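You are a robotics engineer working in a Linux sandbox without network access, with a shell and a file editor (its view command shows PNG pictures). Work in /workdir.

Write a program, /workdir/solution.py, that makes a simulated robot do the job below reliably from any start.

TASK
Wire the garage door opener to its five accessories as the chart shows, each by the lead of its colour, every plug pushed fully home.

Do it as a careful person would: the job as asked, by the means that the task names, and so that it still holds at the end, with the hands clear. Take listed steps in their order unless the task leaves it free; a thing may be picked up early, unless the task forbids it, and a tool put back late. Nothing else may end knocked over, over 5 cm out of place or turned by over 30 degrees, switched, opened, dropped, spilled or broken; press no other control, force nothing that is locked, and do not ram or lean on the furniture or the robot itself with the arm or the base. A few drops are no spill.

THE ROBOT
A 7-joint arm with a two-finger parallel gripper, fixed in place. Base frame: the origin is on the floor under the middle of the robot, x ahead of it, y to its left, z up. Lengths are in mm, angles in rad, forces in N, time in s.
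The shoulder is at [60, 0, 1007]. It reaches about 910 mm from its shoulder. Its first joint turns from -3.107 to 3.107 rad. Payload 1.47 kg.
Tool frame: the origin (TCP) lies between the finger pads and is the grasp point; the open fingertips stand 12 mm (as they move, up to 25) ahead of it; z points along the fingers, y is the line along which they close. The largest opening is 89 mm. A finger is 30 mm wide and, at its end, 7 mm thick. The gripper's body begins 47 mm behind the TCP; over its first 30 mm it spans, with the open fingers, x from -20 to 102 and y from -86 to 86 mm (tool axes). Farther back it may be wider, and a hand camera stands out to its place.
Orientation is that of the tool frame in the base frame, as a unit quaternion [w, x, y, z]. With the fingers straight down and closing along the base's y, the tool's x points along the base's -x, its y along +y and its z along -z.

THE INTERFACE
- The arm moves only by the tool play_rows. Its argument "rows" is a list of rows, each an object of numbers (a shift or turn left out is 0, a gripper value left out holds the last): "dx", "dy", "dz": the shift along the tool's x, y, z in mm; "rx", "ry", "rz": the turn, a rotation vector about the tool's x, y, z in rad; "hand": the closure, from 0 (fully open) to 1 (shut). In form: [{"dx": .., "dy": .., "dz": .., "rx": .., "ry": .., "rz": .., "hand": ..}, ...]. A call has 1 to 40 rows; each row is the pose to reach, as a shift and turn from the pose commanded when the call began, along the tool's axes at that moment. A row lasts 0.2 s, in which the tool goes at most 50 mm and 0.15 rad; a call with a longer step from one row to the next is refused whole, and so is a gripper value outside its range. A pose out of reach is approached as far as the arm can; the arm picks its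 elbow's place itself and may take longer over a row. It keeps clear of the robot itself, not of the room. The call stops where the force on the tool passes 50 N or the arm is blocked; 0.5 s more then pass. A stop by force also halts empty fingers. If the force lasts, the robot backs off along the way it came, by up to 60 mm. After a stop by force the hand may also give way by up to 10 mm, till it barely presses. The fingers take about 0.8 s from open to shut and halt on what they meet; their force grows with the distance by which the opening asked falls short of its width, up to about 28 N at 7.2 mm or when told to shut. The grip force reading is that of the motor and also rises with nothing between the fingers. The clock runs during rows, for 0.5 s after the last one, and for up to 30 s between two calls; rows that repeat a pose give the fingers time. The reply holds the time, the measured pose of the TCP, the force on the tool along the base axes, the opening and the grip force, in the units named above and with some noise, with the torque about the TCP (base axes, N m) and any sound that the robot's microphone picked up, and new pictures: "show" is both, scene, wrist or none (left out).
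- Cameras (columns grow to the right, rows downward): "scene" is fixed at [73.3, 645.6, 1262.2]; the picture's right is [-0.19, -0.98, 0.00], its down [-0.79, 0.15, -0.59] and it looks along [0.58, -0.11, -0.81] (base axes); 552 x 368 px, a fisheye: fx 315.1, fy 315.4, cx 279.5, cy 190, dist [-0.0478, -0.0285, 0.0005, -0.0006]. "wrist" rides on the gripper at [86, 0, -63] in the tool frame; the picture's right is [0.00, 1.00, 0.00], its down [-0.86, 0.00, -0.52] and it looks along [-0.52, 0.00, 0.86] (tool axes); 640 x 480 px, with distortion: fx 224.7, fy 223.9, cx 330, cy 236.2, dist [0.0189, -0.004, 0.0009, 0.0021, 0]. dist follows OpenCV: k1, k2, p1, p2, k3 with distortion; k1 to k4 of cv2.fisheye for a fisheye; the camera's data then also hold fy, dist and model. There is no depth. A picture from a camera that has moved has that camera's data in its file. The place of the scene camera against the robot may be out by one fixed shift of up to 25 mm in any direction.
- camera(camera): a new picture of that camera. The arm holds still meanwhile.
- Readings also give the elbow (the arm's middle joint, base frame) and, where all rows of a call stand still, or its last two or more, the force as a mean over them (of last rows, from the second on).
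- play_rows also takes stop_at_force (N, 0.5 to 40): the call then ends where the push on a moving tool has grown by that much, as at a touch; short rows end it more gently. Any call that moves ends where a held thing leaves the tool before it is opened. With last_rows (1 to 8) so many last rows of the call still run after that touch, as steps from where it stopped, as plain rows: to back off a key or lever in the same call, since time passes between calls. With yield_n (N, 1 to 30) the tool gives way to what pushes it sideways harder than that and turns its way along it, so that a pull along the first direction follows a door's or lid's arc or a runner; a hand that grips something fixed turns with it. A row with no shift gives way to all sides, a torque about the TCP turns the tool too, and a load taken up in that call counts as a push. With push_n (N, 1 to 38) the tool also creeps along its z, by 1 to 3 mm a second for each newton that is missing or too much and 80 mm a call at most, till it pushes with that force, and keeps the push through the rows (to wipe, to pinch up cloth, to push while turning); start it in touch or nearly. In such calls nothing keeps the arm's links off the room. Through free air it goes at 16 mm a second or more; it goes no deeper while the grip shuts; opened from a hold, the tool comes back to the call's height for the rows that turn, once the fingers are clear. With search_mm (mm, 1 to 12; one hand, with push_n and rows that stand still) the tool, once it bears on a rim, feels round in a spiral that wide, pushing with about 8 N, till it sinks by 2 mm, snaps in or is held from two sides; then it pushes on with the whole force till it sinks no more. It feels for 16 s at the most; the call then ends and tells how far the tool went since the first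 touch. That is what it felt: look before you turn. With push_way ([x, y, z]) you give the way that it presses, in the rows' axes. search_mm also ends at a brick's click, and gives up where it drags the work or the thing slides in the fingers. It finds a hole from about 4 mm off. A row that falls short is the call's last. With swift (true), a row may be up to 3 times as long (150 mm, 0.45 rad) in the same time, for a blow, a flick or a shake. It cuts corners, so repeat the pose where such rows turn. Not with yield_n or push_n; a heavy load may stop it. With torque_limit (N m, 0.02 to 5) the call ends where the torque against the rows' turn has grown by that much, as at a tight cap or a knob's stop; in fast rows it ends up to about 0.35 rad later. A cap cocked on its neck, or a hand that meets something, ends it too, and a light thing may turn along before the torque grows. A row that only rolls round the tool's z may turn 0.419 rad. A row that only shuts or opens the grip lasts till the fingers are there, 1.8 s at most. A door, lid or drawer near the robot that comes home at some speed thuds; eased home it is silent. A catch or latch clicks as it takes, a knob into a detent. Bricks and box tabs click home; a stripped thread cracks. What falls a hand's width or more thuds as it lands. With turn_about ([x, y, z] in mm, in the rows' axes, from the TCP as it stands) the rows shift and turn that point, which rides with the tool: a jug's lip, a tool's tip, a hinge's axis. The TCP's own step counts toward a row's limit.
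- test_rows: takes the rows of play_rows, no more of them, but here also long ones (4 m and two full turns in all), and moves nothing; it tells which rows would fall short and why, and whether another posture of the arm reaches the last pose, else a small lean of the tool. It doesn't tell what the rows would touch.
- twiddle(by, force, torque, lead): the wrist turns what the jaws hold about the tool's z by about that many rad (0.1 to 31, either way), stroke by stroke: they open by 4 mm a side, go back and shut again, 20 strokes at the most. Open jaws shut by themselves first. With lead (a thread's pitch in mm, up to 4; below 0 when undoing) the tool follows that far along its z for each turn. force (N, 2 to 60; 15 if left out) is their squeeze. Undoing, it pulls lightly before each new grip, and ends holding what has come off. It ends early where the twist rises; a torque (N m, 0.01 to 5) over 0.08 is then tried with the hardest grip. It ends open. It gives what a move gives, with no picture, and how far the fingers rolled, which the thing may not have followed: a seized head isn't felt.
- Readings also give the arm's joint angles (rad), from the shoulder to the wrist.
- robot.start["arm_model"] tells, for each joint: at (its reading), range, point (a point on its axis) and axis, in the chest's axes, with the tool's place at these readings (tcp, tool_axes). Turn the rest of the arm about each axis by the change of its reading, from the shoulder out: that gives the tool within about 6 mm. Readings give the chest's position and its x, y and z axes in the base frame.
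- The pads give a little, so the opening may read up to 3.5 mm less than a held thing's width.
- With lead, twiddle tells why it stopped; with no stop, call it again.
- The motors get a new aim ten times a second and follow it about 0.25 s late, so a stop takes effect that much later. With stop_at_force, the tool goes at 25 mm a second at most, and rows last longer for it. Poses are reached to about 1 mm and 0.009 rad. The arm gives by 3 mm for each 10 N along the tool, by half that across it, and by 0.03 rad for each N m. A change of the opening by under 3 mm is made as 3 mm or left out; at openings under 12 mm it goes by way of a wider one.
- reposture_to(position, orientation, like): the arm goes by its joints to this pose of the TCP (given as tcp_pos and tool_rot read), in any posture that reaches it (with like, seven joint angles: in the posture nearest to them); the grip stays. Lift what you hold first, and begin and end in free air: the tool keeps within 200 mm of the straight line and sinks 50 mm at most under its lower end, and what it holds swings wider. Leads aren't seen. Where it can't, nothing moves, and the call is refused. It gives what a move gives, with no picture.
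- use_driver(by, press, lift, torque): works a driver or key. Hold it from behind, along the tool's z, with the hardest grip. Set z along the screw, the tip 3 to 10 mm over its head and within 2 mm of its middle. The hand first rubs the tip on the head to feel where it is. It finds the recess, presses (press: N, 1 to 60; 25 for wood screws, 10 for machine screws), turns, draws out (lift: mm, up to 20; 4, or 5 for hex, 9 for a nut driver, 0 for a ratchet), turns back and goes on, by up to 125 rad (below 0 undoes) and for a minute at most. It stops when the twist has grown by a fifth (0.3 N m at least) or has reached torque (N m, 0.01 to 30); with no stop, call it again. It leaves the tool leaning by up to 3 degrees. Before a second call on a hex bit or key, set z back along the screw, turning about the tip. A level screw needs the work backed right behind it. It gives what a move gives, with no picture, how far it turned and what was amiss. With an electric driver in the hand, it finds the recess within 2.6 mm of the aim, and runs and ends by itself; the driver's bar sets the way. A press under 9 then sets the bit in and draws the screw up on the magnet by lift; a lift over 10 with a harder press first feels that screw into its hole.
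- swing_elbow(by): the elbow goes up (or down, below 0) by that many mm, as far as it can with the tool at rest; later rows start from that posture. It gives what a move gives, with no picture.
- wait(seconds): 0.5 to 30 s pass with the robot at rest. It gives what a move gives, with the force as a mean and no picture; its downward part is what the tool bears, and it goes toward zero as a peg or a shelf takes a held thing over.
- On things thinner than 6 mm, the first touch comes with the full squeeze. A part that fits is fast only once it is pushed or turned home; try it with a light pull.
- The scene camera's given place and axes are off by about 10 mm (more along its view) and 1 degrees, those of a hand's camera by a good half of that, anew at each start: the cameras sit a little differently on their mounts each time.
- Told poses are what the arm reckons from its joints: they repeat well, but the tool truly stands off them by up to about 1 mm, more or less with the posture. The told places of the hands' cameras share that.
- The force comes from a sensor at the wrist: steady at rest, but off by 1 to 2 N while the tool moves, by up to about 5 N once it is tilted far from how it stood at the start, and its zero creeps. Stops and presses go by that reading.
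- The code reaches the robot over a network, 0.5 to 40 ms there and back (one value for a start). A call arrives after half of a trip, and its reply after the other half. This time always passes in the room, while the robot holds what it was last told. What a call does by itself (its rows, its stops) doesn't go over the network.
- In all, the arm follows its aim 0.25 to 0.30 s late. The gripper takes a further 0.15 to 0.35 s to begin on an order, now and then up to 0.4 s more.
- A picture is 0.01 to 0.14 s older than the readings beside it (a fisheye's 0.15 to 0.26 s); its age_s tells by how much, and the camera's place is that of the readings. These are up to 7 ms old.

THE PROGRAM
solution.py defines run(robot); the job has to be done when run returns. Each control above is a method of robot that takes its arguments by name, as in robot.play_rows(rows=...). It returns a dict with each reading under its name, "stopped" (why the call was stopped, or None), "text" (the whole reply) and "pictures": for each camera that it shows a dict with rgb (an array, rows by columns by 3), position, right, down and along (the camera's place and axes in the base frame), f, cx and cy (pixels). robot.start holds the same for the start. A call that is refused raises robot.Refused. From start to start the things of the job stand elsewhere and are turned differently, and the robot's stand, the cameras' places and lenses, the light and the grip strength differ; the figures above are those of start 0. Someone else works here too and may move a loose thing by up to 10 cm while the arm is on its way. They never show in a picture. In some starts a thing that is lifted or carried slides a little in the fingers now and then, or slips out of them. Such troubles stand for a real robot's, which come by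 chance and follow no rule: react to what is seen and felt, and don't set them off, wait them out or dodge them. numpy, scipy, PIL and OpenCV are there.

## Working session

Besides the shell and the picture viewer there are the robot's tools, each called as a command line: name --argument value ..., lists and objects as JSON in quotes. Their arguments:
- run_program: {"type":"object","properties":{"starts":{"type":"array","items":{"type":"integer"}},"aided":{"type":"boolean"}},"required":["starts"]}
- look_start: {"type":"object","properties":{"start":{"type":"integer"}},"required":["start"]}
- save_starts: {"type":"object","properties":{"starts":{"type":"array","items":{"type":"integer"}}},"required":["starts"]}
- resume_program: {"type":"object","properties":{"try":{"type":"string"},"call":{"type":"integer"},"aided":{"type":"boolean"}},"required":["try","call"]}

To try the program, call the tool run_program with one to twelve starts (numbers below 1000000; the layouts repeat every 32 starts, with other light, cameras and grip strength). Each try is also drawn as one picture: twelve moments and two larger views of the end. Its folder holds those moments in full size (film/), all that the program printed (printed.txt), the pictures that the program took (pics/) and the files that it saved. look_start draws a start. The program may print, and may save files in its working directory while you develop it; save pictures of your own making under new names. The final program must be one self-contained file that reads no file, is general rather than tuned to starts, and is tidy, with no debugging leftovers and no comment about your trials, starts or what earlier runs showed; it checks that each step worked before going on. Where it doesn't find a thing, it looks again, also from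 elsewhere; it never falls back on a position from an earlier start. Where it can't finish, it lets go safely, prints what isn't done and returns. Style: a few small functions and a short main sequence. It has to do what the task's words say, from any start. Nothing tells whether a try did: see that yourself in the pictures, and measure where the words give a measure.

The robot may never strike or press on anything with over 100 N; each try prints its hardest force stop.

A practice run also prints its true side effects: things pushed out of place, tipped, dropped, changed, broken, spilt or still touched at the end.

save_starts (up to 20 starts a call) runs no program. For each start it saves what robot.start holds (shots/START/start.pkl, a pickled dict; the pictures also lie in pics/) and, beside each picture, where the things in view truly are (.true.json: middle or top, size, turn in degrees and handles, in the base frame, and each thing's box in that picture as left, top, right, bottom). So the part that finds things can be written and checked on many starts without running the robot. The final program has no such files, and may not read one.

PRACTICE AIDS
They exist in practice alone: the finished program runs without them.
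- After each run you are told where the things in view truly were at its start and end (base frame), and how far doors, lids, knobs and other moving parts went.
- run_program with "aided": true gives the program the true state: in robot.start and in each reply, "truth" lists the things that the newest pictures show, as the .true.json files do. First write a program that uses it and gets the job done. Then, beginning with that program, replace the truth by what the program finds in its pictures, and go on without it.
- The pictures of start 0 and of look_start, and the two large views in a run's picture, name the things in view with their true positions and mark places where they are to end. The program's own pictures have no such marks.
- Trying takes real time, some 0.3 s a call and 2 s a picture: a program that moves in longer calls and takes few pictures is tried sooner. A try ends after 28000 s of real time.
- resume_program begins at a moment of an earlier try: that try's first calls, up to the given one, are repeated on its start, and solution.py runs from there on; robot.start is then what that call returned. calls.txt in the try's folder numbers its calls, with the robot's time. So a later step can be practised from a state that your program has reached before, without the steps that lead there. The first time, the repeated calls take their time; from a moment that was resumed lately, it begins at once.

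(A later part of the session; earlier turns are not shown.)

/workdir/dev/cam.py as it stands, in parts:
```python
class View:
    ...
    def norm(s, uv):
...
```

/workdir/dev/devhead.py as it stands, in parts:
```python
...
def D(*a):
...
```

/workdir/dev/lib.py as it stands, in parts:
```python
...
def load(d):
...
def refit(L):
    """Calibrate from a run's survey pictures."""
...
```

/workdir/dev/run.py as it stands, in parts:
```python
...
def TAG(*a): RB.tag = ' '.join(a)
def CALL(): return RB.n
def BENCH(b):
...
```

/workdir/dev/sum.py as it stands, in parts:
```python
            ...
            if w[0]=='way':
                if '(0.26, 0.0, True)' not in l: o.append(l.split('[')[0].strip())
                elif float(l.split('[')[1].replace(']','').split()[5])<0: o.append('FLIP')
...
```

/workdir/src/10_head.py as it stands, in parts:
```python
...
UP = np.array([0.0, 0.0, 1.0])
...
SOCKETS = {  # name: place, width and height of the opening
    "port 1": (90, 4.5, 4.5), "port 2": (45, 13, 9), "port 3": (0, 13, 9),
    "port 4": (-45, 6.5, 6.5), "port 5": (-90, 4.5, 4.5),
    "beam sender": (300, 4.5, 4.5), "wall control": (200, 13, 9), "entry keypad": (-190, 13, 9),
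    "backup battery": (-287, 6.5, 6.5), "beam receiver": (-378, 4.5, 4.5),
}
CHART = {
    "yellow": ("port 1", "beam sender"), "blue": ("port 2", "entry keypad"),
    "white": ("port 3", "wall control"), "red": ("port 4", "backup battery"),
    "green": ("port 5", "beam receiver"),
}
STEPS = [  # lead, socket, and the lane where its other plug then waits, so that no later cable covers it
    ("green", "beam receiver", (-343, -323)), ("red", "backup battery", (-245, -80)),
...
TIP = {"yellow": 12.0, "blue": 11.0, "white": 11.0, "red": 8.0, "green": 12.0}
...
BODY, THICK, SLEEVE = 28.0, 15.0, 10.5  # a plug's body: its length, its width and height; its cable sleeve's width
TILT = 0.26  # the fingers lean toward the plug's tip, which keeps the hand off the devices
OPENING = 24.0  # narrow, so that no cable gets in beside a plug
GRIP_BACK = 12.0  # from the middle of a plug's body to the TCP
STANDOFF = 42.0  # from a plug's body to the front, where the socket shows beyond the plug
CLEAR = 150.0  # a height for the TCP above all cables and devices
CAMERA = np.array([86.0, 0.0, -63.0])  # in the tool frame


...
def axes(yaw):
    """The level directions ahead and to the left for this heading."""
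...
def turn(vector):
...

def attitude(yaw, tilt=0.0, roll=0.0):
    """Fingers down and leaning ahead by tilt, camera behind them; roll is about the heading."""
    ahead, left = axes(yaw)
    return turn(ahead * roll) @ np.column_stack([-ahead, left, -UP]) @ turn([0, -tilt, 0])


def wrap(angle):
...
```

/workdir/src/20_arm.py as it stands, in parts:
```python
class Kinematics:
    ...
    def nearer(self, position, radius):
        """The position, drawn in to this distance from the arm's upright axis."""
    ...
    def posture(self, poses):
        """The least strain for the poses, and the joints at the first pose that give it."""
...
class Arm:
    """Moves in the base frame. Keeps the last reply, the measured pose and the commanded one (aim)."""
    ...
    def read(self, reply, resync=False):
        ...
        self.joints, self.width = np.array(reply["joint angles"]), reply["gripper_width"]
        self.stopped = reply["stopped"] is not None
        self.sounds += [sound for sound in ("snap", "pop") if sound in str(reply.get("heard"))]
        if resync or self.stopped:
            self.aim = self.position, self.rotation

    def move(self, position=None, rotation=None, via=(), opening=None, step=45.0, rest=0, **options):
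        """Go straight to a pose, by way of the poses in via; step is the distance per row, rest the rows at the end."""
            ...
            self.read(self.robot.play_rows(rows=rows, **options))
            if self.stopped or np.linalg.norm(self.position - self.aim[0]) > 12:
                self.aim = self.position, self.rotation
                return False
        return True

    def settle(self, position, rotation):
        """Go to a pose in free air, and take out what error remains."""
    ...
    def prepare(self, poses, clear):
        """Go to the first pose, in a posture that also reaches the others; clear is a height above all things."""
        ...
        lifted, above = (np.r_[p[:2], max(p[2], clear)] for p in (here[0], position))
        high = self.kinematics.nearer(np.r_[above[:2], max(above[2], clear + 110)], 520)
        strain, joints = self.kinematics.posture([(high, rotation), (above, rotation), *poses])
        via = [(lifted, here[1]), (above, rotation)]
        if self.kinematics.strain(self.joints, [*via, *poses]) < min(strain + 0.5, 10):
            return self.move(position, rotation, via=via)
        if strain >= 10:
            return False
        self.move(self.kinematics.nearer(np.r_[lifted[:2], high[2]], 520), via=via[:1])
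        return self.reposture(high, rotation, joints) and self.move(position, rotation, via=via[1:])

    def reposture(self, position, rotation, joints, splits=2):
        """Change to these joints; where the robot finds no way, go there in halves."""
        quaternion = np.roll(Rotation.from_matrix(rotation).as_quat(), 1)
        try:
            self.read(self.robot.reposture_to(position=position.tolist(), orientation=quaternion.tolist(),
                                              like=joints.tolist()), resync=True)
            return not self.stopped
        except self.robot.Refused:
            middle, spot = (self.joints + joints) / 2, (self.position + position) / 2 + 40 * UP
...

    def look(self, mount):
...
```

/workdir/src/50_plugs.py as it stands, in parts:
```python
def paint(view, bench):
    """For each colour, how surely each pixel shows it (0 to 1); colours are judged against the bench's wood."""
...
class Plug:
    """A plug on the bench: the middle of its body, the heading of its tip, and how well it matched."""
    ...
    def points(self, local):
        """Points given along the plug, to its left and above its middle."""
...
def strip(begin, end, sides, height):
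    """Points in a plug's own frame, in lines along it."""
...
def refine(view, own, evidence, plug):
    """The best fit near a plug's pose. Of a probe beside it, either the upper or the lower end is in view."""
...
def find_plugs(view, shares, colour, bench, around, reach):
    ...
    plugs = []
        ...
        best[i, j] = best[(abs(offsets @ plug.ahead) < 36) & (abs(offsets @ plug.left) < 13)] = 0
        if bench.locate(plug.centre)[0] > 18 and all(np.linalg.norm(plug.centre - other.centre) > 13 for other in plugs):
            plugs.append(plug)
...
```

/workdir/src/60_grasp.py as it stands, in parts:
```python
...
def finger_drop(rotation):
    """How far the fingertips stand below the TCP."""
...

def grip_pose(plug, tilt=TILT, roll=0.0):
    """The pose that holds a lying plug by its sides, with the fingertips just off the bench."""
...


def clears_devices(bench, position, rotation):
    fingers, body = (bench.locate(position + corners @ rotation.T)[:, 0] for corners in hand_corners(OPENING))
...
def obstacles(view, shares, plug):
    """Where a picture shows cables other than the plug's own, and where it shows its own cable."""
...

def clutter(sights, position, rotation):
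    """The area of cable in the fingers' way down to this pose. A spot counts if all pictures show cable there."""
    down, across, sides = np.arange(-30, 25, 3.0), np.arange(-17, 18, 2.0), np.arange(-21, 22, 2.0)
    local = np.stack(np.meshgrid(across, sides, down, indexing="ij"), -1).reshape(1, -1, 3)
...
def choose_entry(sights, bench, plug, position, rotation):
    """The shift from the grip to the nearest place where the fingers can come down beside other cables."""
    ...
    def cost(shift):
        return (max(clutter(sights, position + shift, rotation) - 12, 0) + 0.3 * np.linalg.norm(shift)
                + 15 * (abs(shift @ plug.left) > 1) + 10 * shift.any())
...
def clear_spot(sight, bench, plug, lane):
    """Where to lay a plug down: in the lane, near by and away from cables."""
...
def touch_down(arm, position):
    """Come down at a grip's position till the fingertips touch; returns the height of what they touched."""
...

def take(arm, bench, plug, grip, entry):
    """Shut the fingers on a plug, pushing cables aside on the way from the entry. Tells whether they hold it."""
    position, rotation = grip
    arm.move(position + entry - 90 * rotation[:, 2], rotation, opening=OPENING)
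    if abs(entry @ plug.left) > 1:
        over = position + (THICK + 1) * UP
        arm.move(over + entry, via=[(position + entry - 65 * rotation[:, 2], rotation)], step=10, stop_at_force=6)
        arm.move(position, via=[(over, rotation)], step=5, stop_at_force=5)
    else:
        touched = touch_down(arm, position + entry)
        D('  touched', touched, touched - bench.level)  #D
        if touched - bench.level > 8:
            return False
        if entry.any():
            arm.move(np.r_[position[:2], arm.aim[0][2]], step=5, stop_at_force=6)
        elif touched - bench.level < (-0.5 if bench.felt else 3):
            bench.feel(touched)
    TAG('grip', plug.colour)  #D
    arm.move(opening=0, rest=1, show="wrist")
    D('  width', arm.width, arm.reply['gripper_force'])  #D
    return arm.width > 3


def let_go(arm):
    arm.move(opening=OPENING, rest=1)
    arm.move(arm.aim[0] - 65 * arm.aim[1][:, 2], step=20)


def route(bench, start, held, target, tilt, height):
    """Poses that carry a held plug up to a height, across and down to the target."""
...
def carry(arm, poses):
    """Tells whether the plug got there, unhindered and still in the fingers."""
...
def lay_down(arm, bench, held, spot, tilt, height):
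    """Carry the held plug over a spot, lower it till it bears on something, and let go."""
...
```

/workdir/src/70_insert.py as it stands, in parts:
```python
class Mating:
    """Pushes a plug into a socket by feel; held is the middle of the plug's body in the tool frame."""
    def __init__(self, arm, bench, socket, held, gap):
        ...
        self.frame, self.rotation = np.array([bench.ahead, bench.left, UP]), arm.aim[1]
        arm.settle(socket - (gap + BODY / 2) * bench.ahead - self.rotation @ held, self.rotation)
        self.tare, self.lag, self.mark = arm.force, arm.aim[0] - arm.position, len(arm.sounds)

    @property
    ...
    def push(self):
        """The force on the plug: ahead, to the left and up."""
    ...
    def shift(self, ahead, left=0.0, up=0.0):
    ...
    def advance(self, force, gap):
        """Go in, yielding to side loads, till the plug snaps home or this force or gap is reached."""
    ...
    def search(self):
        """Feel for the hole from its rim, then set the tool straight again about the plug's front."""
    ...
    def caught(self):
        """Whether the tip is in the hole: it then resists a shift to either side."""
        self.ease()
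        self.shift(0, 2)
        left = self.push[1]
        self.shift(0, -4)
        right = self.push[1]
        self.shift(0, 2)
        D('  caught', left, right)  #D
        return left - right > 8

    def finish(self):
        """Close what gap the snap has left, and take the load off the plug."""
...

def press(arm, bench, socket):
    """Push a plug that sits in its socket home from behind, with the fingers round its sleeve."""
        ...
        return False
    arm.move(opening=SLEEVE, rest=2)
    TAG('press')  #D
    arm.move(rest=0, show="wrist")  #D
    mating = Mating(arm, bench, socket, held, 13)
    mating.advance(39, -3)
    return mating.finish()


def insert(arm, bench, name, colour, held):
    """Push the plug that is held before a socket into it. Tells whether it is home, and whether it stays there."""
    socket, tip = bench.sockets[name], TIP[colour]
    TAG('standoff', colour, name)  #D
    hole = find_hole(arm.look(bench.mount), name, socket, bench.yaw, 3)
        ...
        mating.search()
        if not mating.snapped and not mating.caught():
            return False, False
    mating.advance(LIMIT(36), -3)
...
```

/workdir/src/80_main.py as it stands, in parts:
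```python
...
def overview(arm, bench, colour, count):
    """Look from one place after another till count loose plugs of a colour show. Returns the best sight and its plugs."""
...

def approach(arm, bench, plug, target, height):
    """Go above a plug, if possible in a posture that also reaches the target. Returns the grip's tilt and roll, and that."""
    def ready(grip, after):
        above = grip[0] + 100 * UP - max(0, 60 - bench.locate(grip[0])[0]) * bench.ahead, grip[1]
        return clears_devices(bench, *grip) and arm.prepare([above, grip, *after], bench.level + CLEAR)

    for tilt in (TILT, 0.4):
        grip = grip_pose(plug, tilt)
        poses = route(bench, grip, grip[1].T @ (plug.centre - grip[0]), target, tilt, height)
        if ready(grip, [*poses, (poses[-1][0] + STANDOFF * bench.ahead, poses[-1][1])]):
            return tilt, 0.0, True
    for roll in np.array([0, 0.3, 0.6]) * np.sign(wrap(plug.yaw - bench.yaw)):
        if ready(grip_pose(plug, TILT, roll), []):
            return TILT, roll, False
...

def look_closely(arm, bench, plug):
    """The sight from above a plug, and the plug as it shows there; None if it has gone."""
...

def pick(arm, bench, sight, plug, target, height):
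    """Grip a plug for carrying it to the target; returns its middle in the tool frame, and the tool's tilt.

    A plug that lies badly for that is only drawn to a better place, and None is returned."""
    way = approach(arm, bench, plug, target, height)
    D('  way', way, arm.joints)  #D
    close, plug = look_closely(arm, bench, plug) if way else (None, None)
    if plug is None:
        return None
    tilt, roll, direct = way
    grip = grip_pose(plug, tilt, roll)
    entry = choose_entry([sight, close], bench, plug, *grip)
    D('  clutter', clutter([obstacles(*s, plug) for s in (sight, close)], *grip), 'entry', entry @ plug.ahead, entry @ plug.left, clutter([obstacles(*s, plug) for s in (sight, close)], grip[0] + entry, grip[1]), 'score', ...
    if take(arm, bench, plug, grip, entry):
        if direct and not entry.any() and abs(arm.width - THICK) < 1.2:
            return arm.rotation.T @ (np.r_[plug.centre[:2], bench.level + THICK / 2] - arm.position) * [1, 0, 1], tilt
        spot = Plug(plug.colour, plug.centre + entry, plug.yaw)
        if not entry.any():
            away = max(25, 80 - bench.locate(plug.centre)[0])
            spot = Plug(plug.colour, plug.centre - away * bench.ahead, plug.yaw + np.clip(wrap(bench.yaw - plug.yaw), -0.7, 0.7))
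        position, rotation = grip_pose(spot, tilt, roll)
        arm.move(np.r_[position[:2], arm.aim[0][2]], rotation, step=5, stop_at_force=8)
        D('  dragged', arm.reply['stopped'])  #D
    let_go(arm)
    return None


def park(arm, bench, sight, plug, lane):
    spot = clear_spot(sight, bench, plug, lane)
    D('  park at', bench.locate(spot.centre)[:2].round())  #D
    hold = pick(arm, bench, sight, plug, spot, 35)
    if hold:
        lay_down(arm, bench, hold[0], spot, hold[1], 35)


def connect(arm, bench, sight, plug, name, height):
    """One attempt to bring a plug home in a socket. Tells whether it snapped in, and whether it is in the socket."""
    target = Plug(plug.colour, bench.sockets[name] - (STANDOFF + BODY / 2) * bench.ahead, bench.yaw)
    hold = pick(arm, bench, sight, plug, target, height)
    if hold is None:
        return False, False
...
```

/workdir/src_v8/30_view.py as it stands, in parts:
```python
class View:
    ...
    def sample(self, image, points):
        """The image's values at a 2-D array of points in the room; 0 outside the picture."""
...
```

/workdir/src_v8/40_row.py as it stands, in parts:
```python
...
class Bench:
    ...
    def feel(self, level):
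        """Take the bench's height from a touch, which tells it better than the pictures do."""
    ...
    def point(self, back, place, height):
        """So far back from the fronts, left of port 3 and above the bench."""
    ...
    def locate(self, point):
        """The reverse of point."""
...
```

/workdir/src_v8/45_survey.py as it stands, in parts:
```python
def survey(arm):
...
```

```bash
cd /workdir && python3 dev/sum.py runs/009_start37 runs/009_start43 -nofinal -bad | cut -c1-215 | sed -E 's/putting back None [0-9. ]+\[[^]]*\]/pb/' | awk '{k=$1$2$3; if(k==p)n++; else n=0; p=k; if(n<3)print}'; grep -A8 "white wall control call 189" runs/009_start42/dbg.txt | tail -3; grep -A16 "white wall control call 189" runs/009_start42/dbg.txt | tail -9 | cut -c1-200
```

```text
##### runs/009_start37
red backup battery #71  91,-143,-14,0.79, 71,-99,-6,0.99 | FLIP | T0.7,-0.5,-0.9,-1,90 | p6.3:12,-0,-4 | SEARCH 5.52[-19.5 -0.4 0.1] | c3 | pb | laid
red backup battery #107  82,-272,-15,0.99, 59,-98,33,0.98 | FLIP | T1.4,-0.5,-1.4,-1,90 | p6.9:13,0,-4 | SEARCH 6.17[-20.1 -0.6 0.1] | c4 | pb | laid!
red backup battery #143  63,-287,-19,1.0, 58,-98,35,0.99 | FLIP | cl108 e30,-0:0 s1.00 | touch 3.76 | dragged None
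red port 4 #473 104,-34,22,1.0, 70,-249,-46,0.99 | FLIP | cl96 e-0,-25:0 s1.00 | dragged None
red port 4 #488  95,-53,22,1.0, 70,-248,-44,0.99 | FLIP | cl140 e0,-25:0 s1.00 | dragged None
red port 4 #503  86,-73,18,1.0, 70,-247,-42,1.0 | FLIP | cl236 e0,-25:0 s1.00 | dragged None
blue entry keypad #623  100,-205,-51,1.0 | FLIP | cl664 e-0,25:12 s1.00 | w 0.00
blue entry keypad #637  98,-204,-55,1.0 | FLIP | cl728 e0,25:8 s1.00 | w 0.00
blue entry keypad #651  97,-202,-55,0.99 | FLIP | cl712 e-0,25:8 s1.00 | w 0.00
yellow beam sender #789  49,282,-31,0.99, 78,238,-34,0.98 | T0.2,0.3,-1.,-1,90 | p13.4:11,6,-4 | SEARCH 6.20[-20.2 -0.2 0.2] | c6 | pb | laid
yellow beam sender #820  69,288,-8,0.99, 79,237,-26,0.94 | T-0.2,-0.2,-1.3,0,90 | p12.1:12,5,-4 | SEARCH 5.64[-19.6 -0.4 0.2] | c7 | pb | laid
yellow beam sender #852  69,285,-6,0.99, 79,237,-21,0.95 | T0.,-0.,-0.9,0,90 | p6.6:8,3,-2 | p5.0:17,6,-4 | c6 | pb | laid
green port 5 #981  68,-325,5,0.95 | FLIP | T1.,-0.9,-0.6,0,90 | p6.6:8,1,-3 | p5.4:15,2,-5 | c4 | pb | laid
green port 5 #1015  149,-101,62,0.98 | FLIP | cl160 e20,0:0 s0.99 | dragged None
green port 5 #1034 137,-90,60,1.0 | FLIP | cl4 e0,0:4 s0.98 | T0.,-0.6,0.3,0,84 | p13.0:14,1,-4 | SEARCH 6.81[-20.8 -0.4 1. ] | c5 | pb | laid | REFUSED reposture_to it found no
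##### runs/009_start43
red backup battery #74  72,-192,-8,0.97, 69,-140,-8,0.96 | FLIP | cl32 e-20,0:0 s1.00 | dragged None
red backup battery #93  91,-188,-8,0.98, 68,-139,-8,0.95 | FLIP | T1.4,-1.1,-0.9,0,90 | p6.5:13,-1,-3 | SEARCH 5.55[-19.5 -0.7 0.3] | c4 | pb | laid!
red backup battery #129  86,-282,-20,0.98, 64,-138,12,0.96 | FLIP | cl96 e-30,-0:0 s1.00 | dragged None
blue port 2 #432  82,-28,19,0.95, 70,-96,23,0.94 | FLIP | T0.7,-0.5,-0.5,0,90 | p7.9:4,1,-1 | p4.6:14,1,-4 | c4 | pb | laid
red port 4 #521  61,-124,-32,0.97, 89,-241,-56,0.99 | T1.4,-0.4,-0.7,1,90 | p6.9:12,1,-5 | SEARCH 5.78[-19.7 -0.4 0.4 ] | c4 | pb | laid!
red port 4 #557  64,-65,-3,0.98, 104,-208,-58,0.99 | FLIP | T1.4,-0.1,-0.8,0,90 | p6.3:14,1,-4 | SEARCH 5.69[-19.6 -0.5 -0.5 ] | c4 | pb | laid!
red port 4 #592  61,-67,-3,0.98, 104,-206,-57,0.99 | FLIP | T2.1,-0.4,-0.3,0,90 | p7.0:12,1,-4 | SEARCH 5.99[-19.9 -0.5 -0.0] | c4 | pb | laid
green port 5 #1005  102,-321,28,0.97 | FLIP | T0.5,-0.5,-0.8,0,90 | p7.0:6,0,-2 | p5.5:14,1,-5 | c5 | pb | laid
green port 5 #1041  78,-99,41,0.99 | FLIP | cl160 e-10,0:12 s0.99 | dragged None
green port 5 #1060  86,-106,44,0.99 | FLIP | T-0.5,-0.6,2.3,0,80 | p12.3:16,-0,-6 | SEARCH 7.54[-21.5 -0.3 1.3] | c3 | pb | laid! | note 1089 {'heard': 'thud'}
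  push 10.2:2,0,-1 6.1:5,1,-1 no snap
  push 5.4:8,3,-2 4.9:11,3,-4 3.7:14,4,-4 3.6:17,4,-5 no snap
  note 209 {'heard': 'snap'}
  note 209 {'heard': 'snap'}
  eased -0.54 [15.67  2.25 -3.31]
== white wall control call 213 [(array([ 91., 134.]), -18, 0.98)]
== blue port 2 call 217 [(array([101.,  60.]), 53, 0.95), (array([96., 10.]), 67, 0.88)]
  park at [80.  2.]
  way (0.26, 0.0, True) [ 1.15  0.45 -0.27  1.76 -2.69 -0.86 -1.32]
  clutter 0.00 entry 0.00 0.00 0.00 score 0.98
  touched 740.34 -0.01
  width 14.80 27.90
```

```bash
cd /workdir && python3 - <<'E'
exec(open('/workdir/dev/lib.py').read())
L=load('runs/009_start42'); B=refit(L); F=np.array([B.ahead,B.left,UP])
for r in L:
    if 203<=r.get('call',0)<=211: print(r['call'], r['t'], B.locate(np.array(r['tcp_pos'])), F@r.get('mean force',r['contact_force']), r['gripper_width'], r.get('heard'), r['stopped'])
E
sed -n 205,212p runs/009_start42/calls.txt | cut -c1-250; grep -h eased runs/009_*/dbg.txt | sed 's/[][]/ /g' | awk '{printf "%d,%d,%d ", $3,$4,$5}' | cut -c1-900
```

```text
203 361.2 [ 32.03 199.94  71.5 ] [-5.37 -1.68  0.84] 14.8 None None
204 362.5 [ 31.39 200.01  71.6 ] [-8.62 -2.97  2.11] 14.8 None None
205 363.9 [ 30.76 200.36  71.9 ] [-11.81  -3.82   3.41] 14.8 None None
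206 365.2 [ 29.48 200.22  72.  ] [-14.52  -4.01   3.56] 14.8 None None
207 366.5 [ 29.34 200.22  72.1 ] [-17.84  -4.47   4.78] 14.8 None None
208 367.8 [ 29.27 200.29  72.2 ] [-22.39  -5.7    6.51] 15.2 None None
209 368.9 [ 25.59 200.29  71.4 ] [-16.31  -2.6    3.11] 14.8 snap None
210 370.7 [ 25.59 200.29  71.5 ] [-0.58 -0.42 -0.21] 24.0 None None
211 372.0 [ 35.21 198.45 135.7 ] [-0.42 -0.57  0.  ] 24.0 None None
205 363.9 s play_rows
206 365.2 s play_rows
207 366.5 s play_rows
208 367.8 s play_rows
209 368.9 s play_rows
210 370.7 s play_rows
211 372.0 s play_rows
212 373.8 s play_rows
0,0,1 0,0,0 1,1,0 1,1,0 0,0,0 2,0,0 1,0,0 2,1,0 0,0,2 2,1,-1 1,1,1 2,0,0 18,5,-3 1,1,0 13,1,0 1,0,1 0,0,0 0,0,0 0,0,0 2,0,0 15,2,-3 0,0,2 0,0,0 2,1,0 0,0,2 1,0,0 2,-1,0 1,0,0 2,1,0 0,0,2 0,0,0 2,1,0 0,0,0 4,0,0 0,0,0 19,-3,-4 1,1,0 0,0,0 1,0,2 1,1,0 0,0,0 0,0,0 0,0,2 0,0,2 1,0,0 2,0,0 0,0,2 0,1,1 0,0,0 2,0,0 0,0,0 1,0,0 0,0,2 24,3,-5 23,4,-7 0,0,2 1,1,0 1,0,0 0,0,1 0,0,0 0,-1,2 2,0,1 0,0,0 1,0,0 0,0,0 0,0,2 1,0,0 0,0,0 0,0,0 0,0,0 0,0,0 0,0,0 0,0,0 1,-1,2 
```

```bash
cd /workdir && grep -c REFUSED runs/009_*/dbg.txt | tr '\n' ' '; python3 - <<'E'
exec(open('/workdir/dev/lib.py').read())
for run in ('33','42','44','37'):
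    L=load('runs/009_start'+run); n=0
    T=open('runs/009_start'+run+'/dbg.txt').read()
    import re
    bad=[int(re.search(r'call (\d+)',b).group(1)) for b in T.split('== ')[1:] if 'REFUSED' in b and 'call' in b[:60]][:2]
    for c in bad:
        print(run,c)
        for i,r in enumerate(L):
            if c<=r.get('call',0)<c+12 and (r['name']=='reposture_to' or L[i+1]['name']=='reposture_to' or r['call']==c): print('  ',r['call'],r['name'][:5],np.array(r['tcp_pos']).round(),np.array(r['joint angles']),round(r['t']))
E
grep -B1 -A6 "call 149" runs/009_start42/dbg.txt | cut -c1-200
```

```text
runs/009_start33/dbg.txt:3 runs/009_start37/dbg.txt:2 runs/009_start42/dbg.txt:3 runs/009_start43/dbg.txt:0 runs/009_start44/dbg.txt:1 runs/009_start45/dbg.txt:0 runs/009_start46/dbg.txt:0 runs/009_start47/dbg.txt:0 33 111
   111 play_ [228. 512. 961.] [ 1.19  0.35  0.05  1.58  0.05  1.35 -2.71] 210
   112 play_ [ 222.  494. 1001.] [ 1.18  0.27  0.06  1.58  0.05  1.43 -2.7 ] 211
   113 repos [ 213.  474. 1040.] [ 1.54 -0.34 -0.14  2.51 -1.82  0.59 -1.08] 214
   114 repos [ 208.  466. 1060.] [ 2.46 -0.93 -1.03  2.43 -1.32  0.74 -2.03] 216
   115 play_ [ 208.  465. 1000.] [ 2.48 -0.88 -1.18  2.5  -1.52  0.61 -1.89] 217
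   116 repos [ 204.  455. 1001.] [ 0.28  0.4   1.31  1.74  2.54 -0.96  0.51] 223
42 149
   149 play_ [228. 511. 960.] [ 1.22  0.34  0.01  1.6   0.06  1.33 -2.72] 264
   150 play_ [222. 493. 999.] [ 1.21  0.26  0.02  1.6   0.05  1.41 -2.71] 265
   151 repos [ 166.  499. 1040.] [ 2.42 -0.46 -0.82  2.52 -1.97  0.87 -1.03] 268
   152 repos [ 140.  502. 1061.] [ 2.33 -0.56 -0.92  2.44 -1.52  0.35 -1.7 ] 269
   153 play_ [ 139.  501. 1000.] [ 2.4  -0.43 -1.06  2.45 -1.93  0.25 -1.29] 271
   154 repos [ 112.  504. 1000.] [ 0.88  0.36  0.84  1.59  2.67 -0.95  0.48] 276
44 223
   223 play_ [385. 355. 960.] [-0.27  0.45  1.29  1.81 -0.41  1.38 -2.79] 380
   224 play_ [ 386.  356. 1001.] [-0.28  0.42  1.32  1.72 -0.37  1.47 -2.81] 381
   225 repos [ 419.  322. 1041.] [ 0.7   0.48  0.04  1.16 -0.01  1.98 -0.04] 385
   226 repos [ 452.  288. 1001.] [ 1.75  0.47 -1.35  1.71  0.41  1.48  2.68] 388
   229 play_ [ 451.  289. 1001.] [ 1.75  0.47 -1.34  1.7   0.4   1.49  2.68] 391
   230 repos [ 412.  267. 1001.] [ 1.08  0.35 -0.76  1.61 -2.62 -1.22 -1.4 ] 398
37 1034
   1034 play_ [523.  17. 961.] [-1.19  0.38  1.38  1.9  -0.36  1.34 -2.82] 1984
   1035 play_ [ 522.   15. 1001.] [-1.22  0.34  1.43  1.82 -0.31  1.43 -2.85] 1985
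   1036 repos [ 440.  150. 1001.] [ 1.28  0.27 -1.24  1.82 -2.62 -1.13 -1.19] 1991
  dragged None
== white wall control call 149 [(array([137., 183.]), 33, 0.99), (array([110., 140.]), 31, 0.98)]
REFUSED reposture_to it found no way there; nothing moved
REFUSED reposture_to it found no way there; nothing moved
REFUSED reposture_to it found no way there; nothing moved
  way (0.4, 0.0, True) [ 0.99  0.44  0.71  1.86  2.48 -0.63  0.71]
  clutter 0.00 entry 0.00 0.00 0.00 score 0.83
  touched 740.27 -0.08
```

```bash
cd /workdir && for r in 33 37 42 43 44 45 46 47; do grep -h "^check" runs/009_start$r/dbg.txt | sed -E 's/check //; s/[][]/ /g' | awk '{printf "%s%s %.2f(%.1f,%.1f) ", substr($1,1,2),substr($2,1,2), $3,$4,$5} END{print ""}'; tail -1 runs/009_start$r/printed.txt; done; CROP=120,60,520,400 python3 dev/sheet.py 0.75 5 009/46:final
```

```text
bere 0.75(-0.8,0.4) baba 0.93(-0.6,1.1) enke 0.98(0.1,0.8) po5 -0.15(9.6,33.8) po4 -0.11(8.5,28.6) po3 0.44(22.1,6.2) po2 0.99(0.6,1.0) po1 0.90(-1.6,0.0) waco 0.76(1.0,-0.2) bese 0.64(-1.7,0.4) 
not done: ['port 3', 'port 4', 'port 5'] False
bere 0.77(-0.7,0.7) baba -0.76(-1.6,0.9) enke -0.74(0.4,2.3) po5 -0.33(14.3,31.9) po4 -0.43(7.8,20.1) po3 0.74(-0.8,1.1) po2 1.00(-0.7,0.3) po1 0.90(-1.0,0.3) waco 0.75(-1.0,0.2) bese 0.98(0.2,-0.1) 
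not done: ['port 4', 'port 5', 'entry keypad', 'backup battery'] False
bere 0.76(-0.8,0.7) baba 0.96(-1.5,0.3) enke -0.73(-0.5,1.9) po5 0.98(-0.3,0.2) po4 -0.00(10.1,-46.6) po3 0.60(4.8,1.1) po2 1.00(-0.7,-0.5) po1 0.94(-0.3,0.5) waco 0.85(-0.4,-0.2) bese 0.69(-0.9,0.3) 
not done: ['port 3', 'port 4', 'entry keypad'] False
bere 0.78(-1.0,0.5) baba -0.46(-12.0,-5.5) enke 0.99(-1.0,0.2) po5 -0.60(1.9,2.3) po4 -0.31(9.8,-3.6) po3 0.83(0.9,1.0) po2 1.00(-0.1,-0.5) po1 0.92(-2.4,0.1) waco 0.82(0.3,0.2) bese 0.68(-1.3,0.3) 
not done: ['port 4', 'port 5', 'backup battery'] False
bere 0.81(-0.9,0.5) baba 0.99(-0.7,0.2) enke 0.99(0.0,0.4) po5 -0.47(13.6,21.7) po4 -0.16(10.9,17.4) po3 0.65(-1.1,0.7) po2 0.99(-0.4,-0.4) po1 -0.00(8.2,-43.0) waco 0.78(0.1,-0.7) bese 0.68(-0.2,-0.1) 
not done: ['port 1', 'port 4', 'port 5'] True
bere 0.79(-0.8,0.6) baba -0.43(-17.6,12.5) enke 0.95(-1.1,0.3) po5 0.99(0.4,0.3) po4 1.00(0.2,0.0) po3 0.73(-0.8,0.4) po2 0.98(-1.4,-0.2) po1 -0.01(11.3,-45.0) waco 0.77(0.2,-0.6) bese 0.66(-0.9,0.5) 
not done: ['port 1', 'backup battery'] False
bere 0.76(-1.3,0.5) baba 0.97(-1.5,0.4) enke 0.98(-2.4,0.3) po5 0.98(11.4,-1.2) po4 1.00(0.2,-0.2) po3 0.64(-0.5,0.6) po2 1.00(-0.2,-0.1) po1 0.91(-1.4,0.3) waco 0.79(2.9,0.2) bese 0.64(-1.3,0.7) 
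not done: ['port 5'] False
bere 0.79(-0.2,0.5) baba 0.98(-1.4,0.4) enke 0.98(-1.4,0.1) po5 0.99(-0.9,0.1) po4 -0.04(9.6,-35.6) po3 -0.50(-0.1,-2.4) po2 1.00(-0.7,-0.5) po1 0.92(-1.7,0.2) waco -0.76(-0.1,-2.0) bese 0.71(-1.0,0.0) 
not done: ['port 3', 'port 4', 'wall control'] False
```

View /workdir/view/a.png

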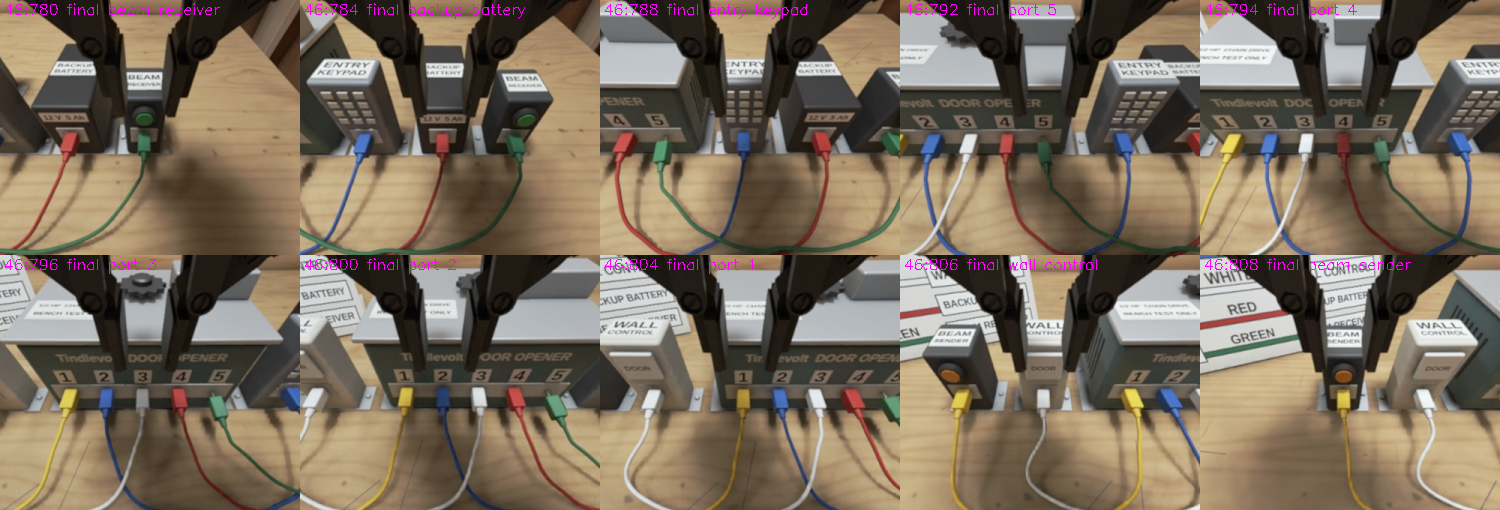

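```bash
cd /workdir && python3 - <<'E'
def sub(f,a,b):
    s=open(f).read(); assert s.count(a)==1,(f,a,s.count(a)); open(f,'w').write(s.replace(a,b))
s=open('src/10_head.py').read()
a=s.index('STEPS = ['); b=s.index('TIP = {')
s=s[:a]+'''LANES = {  # the places between which a lead's second plug waits, so that no other cable comes to hang over it
    "yellow": (225, 260), "blue": (-8, 8), "white": (90, 160), "red": (-245, -80), "green": (-343, -323),
}
ORDER = [  # a socket that comes up again has its lead's lane checked once more
    "beam receiver", "backup battery", "wall control", "port 2", "beam receiver", "port 4",
    "wall control", "entry keypad", "beam sender", "port 3", "port 1", "port 5",
]
COLOURS = {name: colour for colour, names in CHART.items() for name in names}
'''+s[b:]
open('src/10_head.py','w').write(s)
sub('src/20_arm.py','''        self.stopped = reply["stopped"] is not None
''','''        self.stopped = reply["stopped"] is not None or "out of reach" in reply["text"]
''')
sub('src/20_arm.py','''            if self.stopped or np.linalg.norm(self.position - self.aim[0]) > 12:
                self.aim = self.position, self.rotation
                return False
''','''            if self.stopped:
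                return False
''')
s=open('src/20_arm.py').read()
a=s.index('        high = self.kinematics.nearer'); b=s.index('    def reposture')
s=s[:a]+'''        via = [(lifted, here[1]), (above, rotation)]
        present = self.kinematics.strain(self.joints, [*via, *poses])
        for radius in (500, 430):
            high = self.kinematics.nearer(np.r_[above[:2], max(above[2], clear + 110)], radius)
            strain, joints = self.kinematics.posture([(high, rotation), (above, rotation), *poses])
            if present < min(strain + (0.5 if poses[1:] else 4), 10):
                return self.move(position, rotation, via=via)
            if strain >= 10:
                return False
            self.move(self.kinematics.nearer(np.r_[self.aim[0][:2], high[2]], radius), via=via[:radius == 500])
            if self.reposture(high, rotation, joints):
                return self.move(position, rotation, via=via[1:])
            present = np.inf
        return False

'''+s[b:]
open('src/20_arm.py','w').write(s)
sub('src/50_plugs.py','''        if bench.locate(plug.centre)[0] > 18 and all(''','''        if 18 < bench.locate(plug.centre)[0] < 300 and all(''')
open('src/50_plugs.py','a').write('''


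def trace(view, shares, plug):
    """Poses along a plug's cable, from its sleeve on, each heading toward the plug."""
    course = [Plug(plug.colour, plug.points(np.array([-BODY, 0, -4.5])), plug.yaw)]
    while len(course) < 28:
        bends, last = np.linspace(-0.5, 0.5, 11), course[-1]
        rays = np.array([last.centre - np.outer((3, 6, 9, 12, 15), axes(last.yaw + bend)[0]) for bend in bends])
        fit = view.sample(shares[plug.colour], rays).mean(1) - 0.1 * abs(bends)
        if fit.max() < 0.15:
            break
        course.append(Plug(plug.colour, rays[fit.argmax(), 1], last.yaw + bends[fit.argmax()]))
    return course
''')
s=open('src/60_grasp.py').read()
a=s.index('def grip_pose'); b=s.index('def clears_devices')
s=s[:a]+'''def grip_pose(plug, tilt=TILT):
    """The pose that holds a lying plug by its sides, with the fingertips just off the bench."""
    rotation = attitude(plug.yaw, tilt)
    return plug.centre - GRIP_BACK * plug.ahead + (finger_drop(rotation) + 1 - THICK / 2) * UP, rotation


'''+s[b:]
s=s.replace('''def clutter(sights, position, rotation):
    """The area of cable in the fingers' way down to this pose. A spot counts if all pictures show cable there."""
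    down, across, sides = np.arange(-30, 25, 3.0),''','''def clutter(sights, position, rotation, depth):
    """The area of cable in the fingers' way, down to a depth below this pose. A spot counts if all pictures show cable."""
    down, across, sides = np.arange(-30, depth + 1, 3.0),''')
s=s.replace('clutter(sights, position + shift, rotation) - 12','clutter(sights, position + shift, rotation, 15) - 12')
a=s.index('def take('); b=s.index('def let_go')
s=s[:a]+'''def take(arm, bench, plug, grip, entry):
    """Shut the fingers on a plug, pushing cables aside on the way from the entry. Tells whether they hold it."""
    position, rotation = grip
    arm.move(position + entry - 90 * rotation[:, 2], rotation, opening=OPENING)
    if abs(entry @ plug.left) > 1:
        over = position + (THICK + 1) * UP
        arm.move(over + entry, via=[(position + entry - 65 * rotation[:, 2], rotation)], step=10, stop_at_force=6)
        arm.move(position, via=[(over, rotation)], step=5, stop_at_force=5)
    else:
        touched = touch_down(arm, position + entry)
        D('  touched', touched, touched - bench.level)  #D
        if touched - bench.level > 8:
            return False
        if entry.any():
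            arm.move(np.r_[position[:2], arm.aim[0][2]], step=5, stop_at_force=6)
        elif touched - bench.level < (-0.5 if bench.felt else 3):
            bench.feel(touched)
    TAG('grip', plug.colour)  #D
    arm.move(opening=0, rest=1, show="wrist")
    D('  width', arm.width, arm.reply['gripper_force'])  #D
    if arm.width > THICK + 1.2:  # a cable lies beside the plug: grip above it
        arm.move(opening=OPENING + 4, rest=1)
        arm.move(np.r_[arm.aim[0][:2], position[2] + 5.5], rest=1)
        arm.move(opening=0, rest=1, show="wrist")
        D('  width', arm.width, arm.reply['gripper_force'])  #D
    return abs(arm.width - THICK) < 1.2


'''+s[b:]
s+='''

def tug(arm, bench, sight, plug, lane):
    """Draw a plug that is hard to grip into the open by its cable, which also turns it toward the devices."""
    sights, options = [obstacles(*sight, plug)], []
    for index, spot in enumerate(trace(*sight, plug)):
        for skew in (0, -0.4, 0.4, np.pi):
            rotation = attitude(spot.yaw + skew)
            grip = np.r_[spot.centre[:2], bench.level + finger_drop(rotation)], rotation
            if index > 1 and clears_devices(bench, *grip):
                cost = clutter(sights, *grip, 24) + 4 * abs(index - 6) + 30 * abs(skew) + 20 * abs(wrap(spot.yaw + skew - bench.yaw))
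                options.append((cost, grip))
    for _, (position, rotation) in sorted(options, key=lambda option: option[0])[:24:3]:
        back, place, height = bench.locate(position)
        back, place = np.clip(back, 110, 170), place + np.clip(np.clip(place, *lane) - place, -70, 70)
        poses = [(position + 20 * UP, rotation), (bench.point(back, place, height + 20), attitude(bench.yaw)),
                 (bench.point(back + 55, place, height + 6), attitude(bench.yaw))]
        if arm.prepare([(position + 100 * UP, rotation), (position, rotation), *poses], bench.level + CLEAR):
            touched = touch_down(arm, position)
            TAG('tug', plug.colour)  #D
            arm.move(opening=0, rest=1, show="wrist")
            D('  tug', bench.locate(position)[:2].round(), 'cost', _, 'touch', touched - bench.level, 'w', arm.width)  #D
            if 1 < arm.width < 7:
                arm.move(*poses[-1], via=poses[:-1], step=8, stop_at_force=5)
                D('  tugged', arm.stopped)  #D
            let_go(arm)
            return
    D('  no tug', len(options))  #D
'''
open('src/60_grasp.py','w').write(s)
sub('src/10_head.py','''def attitude(yaw, tilt=0.0, roll=0.0):
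    """Fingers down and leaning ahead by tilt, camera behind them; roll is about the heading."""
    ahead, left = axes(yaw)
    return turn(ahead * roll) @ np.column_stack''','''def attitude(yaw, tilt=0.0):
    """Fingers down and leaning ahead by tilt, camera behind them."""
    ahead, left = axes(yaw)
    return np.column_stack''')
sub('src/70_insert.py','''        self.shift(0, 2)
        left = self.push[1]
        self.shift(0, -4)
        right = self.push[1]
        self.shift(0, 2)
        D('  caught', left, right)  #D
        return left - right > 8''','''        self.shift(0, 2.5)
        left = self.push[1]
        self.shift(0, -5)
        right = self.push[1]
        self.shift(0, 2.5)
        D('  caught', left, right)  #D
        return left - right > 2.2''')
sub('src/70_insert.py','''        arm.settle(socket - (gap + BODY / 2) * bench.ahead - self.rotation @ held, self.rotation)
        self.tare, self.lag, self.mark = arm.force, arm.aim[0] - arm.position, len(arm.sounds)
''','''        self.tare, self.mark = arm.force, len(arm.sounds)
        arm.settle(socket - (gap + BODY / 2) * bench.ahead - self.rotation @ held, self.rotation)
        self.lag = arm.aim[0] - arm.position
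''')
sub('src/70_insert.py','''        if not mating.snapped and not mating.caught():
            return False, False''','''        if not mating.snapped and mating.gap > tip - 2 and not mating.caught():
            return False, False''')
sub('src/70_insert.py','''    mating.advance(39, -3)
    return mating.finish()''','''    mating.advance(39, -3)
    D('  pressed', mating.gap)  #D
    return mating.finish() or abs(mating.gap) < 1.5''')
s=open('src/80_main.py').read()
a=s.index('def approach'); b=s.index('def look_closely')
s=s[:a]+'''def approach(arm, bench, plug, target, height):
    """Go above a plug in a posture that also reaches the target. Returns the tool's tilt for that, or None."""
    for tilt in (TILT, 0.4):
        grip = grip_pose(plug, tilt)
        above = grip[0] + 100 * UP - max(0, 60 - bench.locate(grip[0])[0]) * bench.ahead, grip[1]
        poses = route(bench, grip, grip[1].T @ (plug.centre - grip[0]), target, tilt, height)
        poses.append((poses[-1][0] + STANDOFF * bench.ahead, poses[-1][1]))
        if clears_devices(bench, *grip) and arm.prepare([above, grip, *poses], bench.level + CLEAR):
            return tilt
    return None


'''+s[b:]
a=s.index('def pick(')
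s=s[:a]+'''def pick(arm, bench, sight, plug, target, height):
    """Grip a plug for carrying it to the target. Returns its middle in the tool frame and the tool's tilt, or None."""
    tilt = approach(arm, bench, plug, target, height)
    D('  way', tilt, arm.joints)  #D
    close, plug = look_closely(arm, bench, plug) if tilt else (None, None)
    if plug is None:
        return None
    grip = grip_pose(plug, tilt)
    entry = choose_entry([sight, close], bench, plug, *grip)
    D('  clutter', clutter([obstacles(*s, plug) for s in (sight, close)], *grip, 24), 'entry', entry @ plug.ahead, entry @ plug.left, clutter([obstacles(*s, plug) for s in (sight, close)], *grip, 15), 'score', plug.score)  #D
    if not take(arm, bench, plug, grip, entry):
        let_go(arm)
        return None
    held = arm.rotation.T @ (np.r_[plug.centre[:2], bench.level + THICK / 2] - arm.position) * [1, 0, 1]
    if entry.any():
        arm.move(arm.aim[0] + entry + UP, step=5, stop_at_force=6)
    return held, tilt


def park(arm, bench, sight, plug):
    """Lay a plug in its lead's lane. Tells whether it could be gripped."""
    spot = clear_spot(sight, bench, plug, LANES[plug.colour])
    D('  park at', bench.locate(spot.centre)[:2].round())  #D
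    hold = pick(arm, bench, sight, plug, spot, 35)
    if hold:
        lay_down(arm, bench, hold[0], spot, hold[1], 35)
    return bool(hold)


def connect(arm, bench, sight, plug, name, filled):
    """One attempt to bring a plug home in a socket; if that fails, it is laid down. Tells whether it could be gripped."""
    second = any(socket in filled for socket in CHART[plug.colour])
    height = 110 if second else 75
    target = Plug(plug.colour, bench.sockets[name] - (STANDOFF + BODY / 2) * bench.ahead, bench.yaw)
    hold = pick(arm, bench, sight, plug, target, height)
    if hold is None:
        return False
    held, tilt = hold
    poses = route(bench, arm.aim, held, target, tilt, height)
    if carry(arm, poses):
        home, inside = insert(arm, bench, name, held)
        if inside:
            filled[name] = home
            let_go(arm)
            return True
        arm.move(*poses[-1], step=10, stop_at_force=30)
    D('  putting back', arm.reply['stopped'], arm.width, arm.force)  #D
    TAG('back', plug.colour)  #D
    arm.move(rest=0, show="wrist")  #D
    if arm.width < 3:
        let_go(arm)
    else:
        place = bench.locate(plug.centre)[1]
        lane = LANES[plug.colour] if second else (place - 30, place + 30)
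        lay_down(arm, bench, held, clear_spot(sight, bench, plug, lane), tilt, height)
    return True


def fill(arm, bench, name, filled):
    """Plug one end of a lead into a socket, and leave its other end in its lane. filled maps sockets to being home."""
    colour, place, parkings, misses = COLOURS[name], SOCKETS[name][0], 0, 0
    lane, side = LANES[colour], np.sign(sum(place - SOCKETS[socket][0] for socket in CHART[colour]))
    for _ in range(12):
        loose = sum(socket not in filled for socket in CHART[colour])
        if not loose or name in filled and parkings > 3:
            return
        sight, plugs = overview(arm, bench, colour, loose)
        if not plugs:
            return
        outward = side * sum(plug.left for plug in plugs)
        plugs.sort(key=lambda plug: -plug.centre @ outward)
        spare = bench.locate(plugs[-1].centre)[1]
        D('==', colour, name, 'call', CALL(), [(bench.locate(p.centre)[:2].round(), round(np.degrees(wrap(p.yaw - bench.yaw))), round(float(p.score), 2)) for p in plugs])  #D
        if name in filled and lane[0] - 6 < spare < lane[1] + 6:
            return
        parking = name in filled or len(plugs) == 2 and abs(spare - place) < 36 and parkings < 3
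        parkings += parking
        if misses == 2:
            tug(arm, bench, sight, plugs[-parking], lane)
            misses = 0
        elif park(arm, bench, sight, plugs[-1]) if parking else connect(arm, bench, sight, plugs[0], name, filled):
            misses = 0
        else:
            misses += 1


def inspect(arm, bench, name):
    """The gap between the front and the body of the plug that shows in a socket; None if there is none."""
    colour, home = COLOURS[name], bench.sockets[name] - BODY / 2 * bench.ahead
    arm.prepare([(bench.point(45, SOCKETS[name][0], 170), attitude(bench.yaw, 0.1))], bench.level + CLEAR)
    TAG('final', name)  #D
    view = arm.look(bench.mount)
    shares = paint(view, bench)
    plug = refine(view, shares[colour], shares[colour] - shares["wood"], Plug(colour, home, bench.yaw))
    gap, aside, _ = bench.locate(plug.centre) - bench.locate(home)
    D('check', name, plug.score, np.array([gap, aside]))  #D
    return gap if plug.score > 0.4 and abs(aside) < 4 and gap < 16 else None


def verify(arm, bench, filled):
    """Look at every socket, press doubtful plugs home, and bring filled up to date."""
    popped, arm.sounds = "pop" in arm.sounds, []
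    D('== final', popped)  #D
    for name in sorted(SOCKETS, key=SOCKETS.get):
        gap = inspect(arm, bench, name)
        if gap is None:
            filled.pop(name, None)
        elif gap > 3.3 or popped or not filled.get(name) or FORCE(name):
            position, rotation = press_pose(bench, bench.sockets[name])
            filled[name] = False
            if arm.prepare([(position + 90 * UP - 20 * bench.ahead, rotation), (position + 15 * bench.ahead, rotation)], bench.level + CLEAR):
                filled[name] = press(arm, bench, bench.sockets[name])
                let_go(arm)


def main(robot):
    arm = Arm(robot)
    TAG('survey')  #D
    bench = survey(arm)
    BENCH(bench)  #D
    arm.move(opening=OPENING)
    filled = {}
    for _ in range(2):
        for name in ORDER:
            fill(arm, bench, name, filled)
        verify(arm, bench, filled)
        if all(filled.get(name) for name in SOCKETS) and "pop" not in arm.sounds:
            break
    print("not done:", [name for name in SOCKETS if not filled.get(name)], "pop" in arm.sounds)
'''
open('src/80_main.py','w').write(s)
s=open('src/70_insert.py').read()
a=s.index('def press('); b=s.index("    arm.move(opening=SLEEVE")
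s=s[:a]+'''def press_pose(bench, socket):
    """The pose that has the fingertips' leading edge a little behind a plug that sits loosely in this socket."""
    rotation = attitude(bench.yaw, TILT)
    return socket - (BODY + 15) * bench.ahead - 2 * UP - rotation @ FINGER_EDGE, rotation


def press(arm, bench, socket):
    """Push a plug that sits in its socket home from behind, with the fingers round its sleeve."""
    position, rotation = press_pose(bench, socket)
    held = FINGER_EDGE + rotation.T @ (BODY / 2 * bench.ahead + 2 * UP)
    if not arm.move(position, rotation, step=10, stop_at_force=6):
        D('  press blocked')  #D
        return False
'''+s[b:]
s=s.replace('Mating(arm, bench, socket, held, 13)','Mating(arm, bench, socket, held, 15)')
s=s.replace('def insert(arm, bench, name, colour, held):','def insert(arm, bench, name, held):').replace('socket, tip = bench.sockets[name], TIP[colour]','socket, tip = bench.sockets[name], TIP[COLOURS[name]]').replace("TAG('standoff', colour, name)","colour = COLOURS[name]; TAG('standoff', colour, name)")
open('src/70_insert.py','w').write(s)
sub('src/10_head.py','CAMERA = np.array([86.0, 0.0, -63.0])  # in the tool frame','''CAMERA = np.array([86.0, 0.0, -63.0])  # in the tool frame
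FINGER_EDGE = np.array([-15.0, 0.0, 24.5])  # the fingertips' leading edge, likewise''')
sub('dev/sum.py',"if '(0.26, 0.0, True)' not in l: o.append(l.split('[')[0].strip())","if w[1]!='0.26': o.append(l.split('[')[0].strip())")
E
cat >> dev/devhead.py <<'E'
def FORCE(name): return name in ('port 4', 'wall control')
E
grep -n "reply\[.text" src/20_arm.py; python3 -c "
import pickle;L=pickle.load(open('/workdir/runs/009_start47/log.pkl','rb'));print('text' in L[0]);print([r['text'] for r in L if 'out of reach' in r['text']][0][:400])"; bash dev/mk.sh dev/run.py
```

```text
82:        self.stopped = reply["stopped"] is not None or "out of reach" in reply["text"]
True
t: 333.3
tcp_pos: [211.8, 432.1, 924.3]
tool_rot: [0.109, -0.549, 0.825, 0.072]
contact_force: [-0.1, -0.6, -0.5]
ft_torque: [0.09, -0.03, 0.0]
gripper_width: 24.0
gripper_force: 0.1
joint angles: [3.06, 0.497, -1.88, 2.375, 0.698, 0.768, 2.695]
elbow: [-61.1, 60.1, 1271.8]
out of reach, approached as far as the arm can: row 3 (row 3: the arm would meet the robot's body; short by 3.0 mm and 0.0 ra
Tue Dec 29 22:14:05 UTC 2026
```

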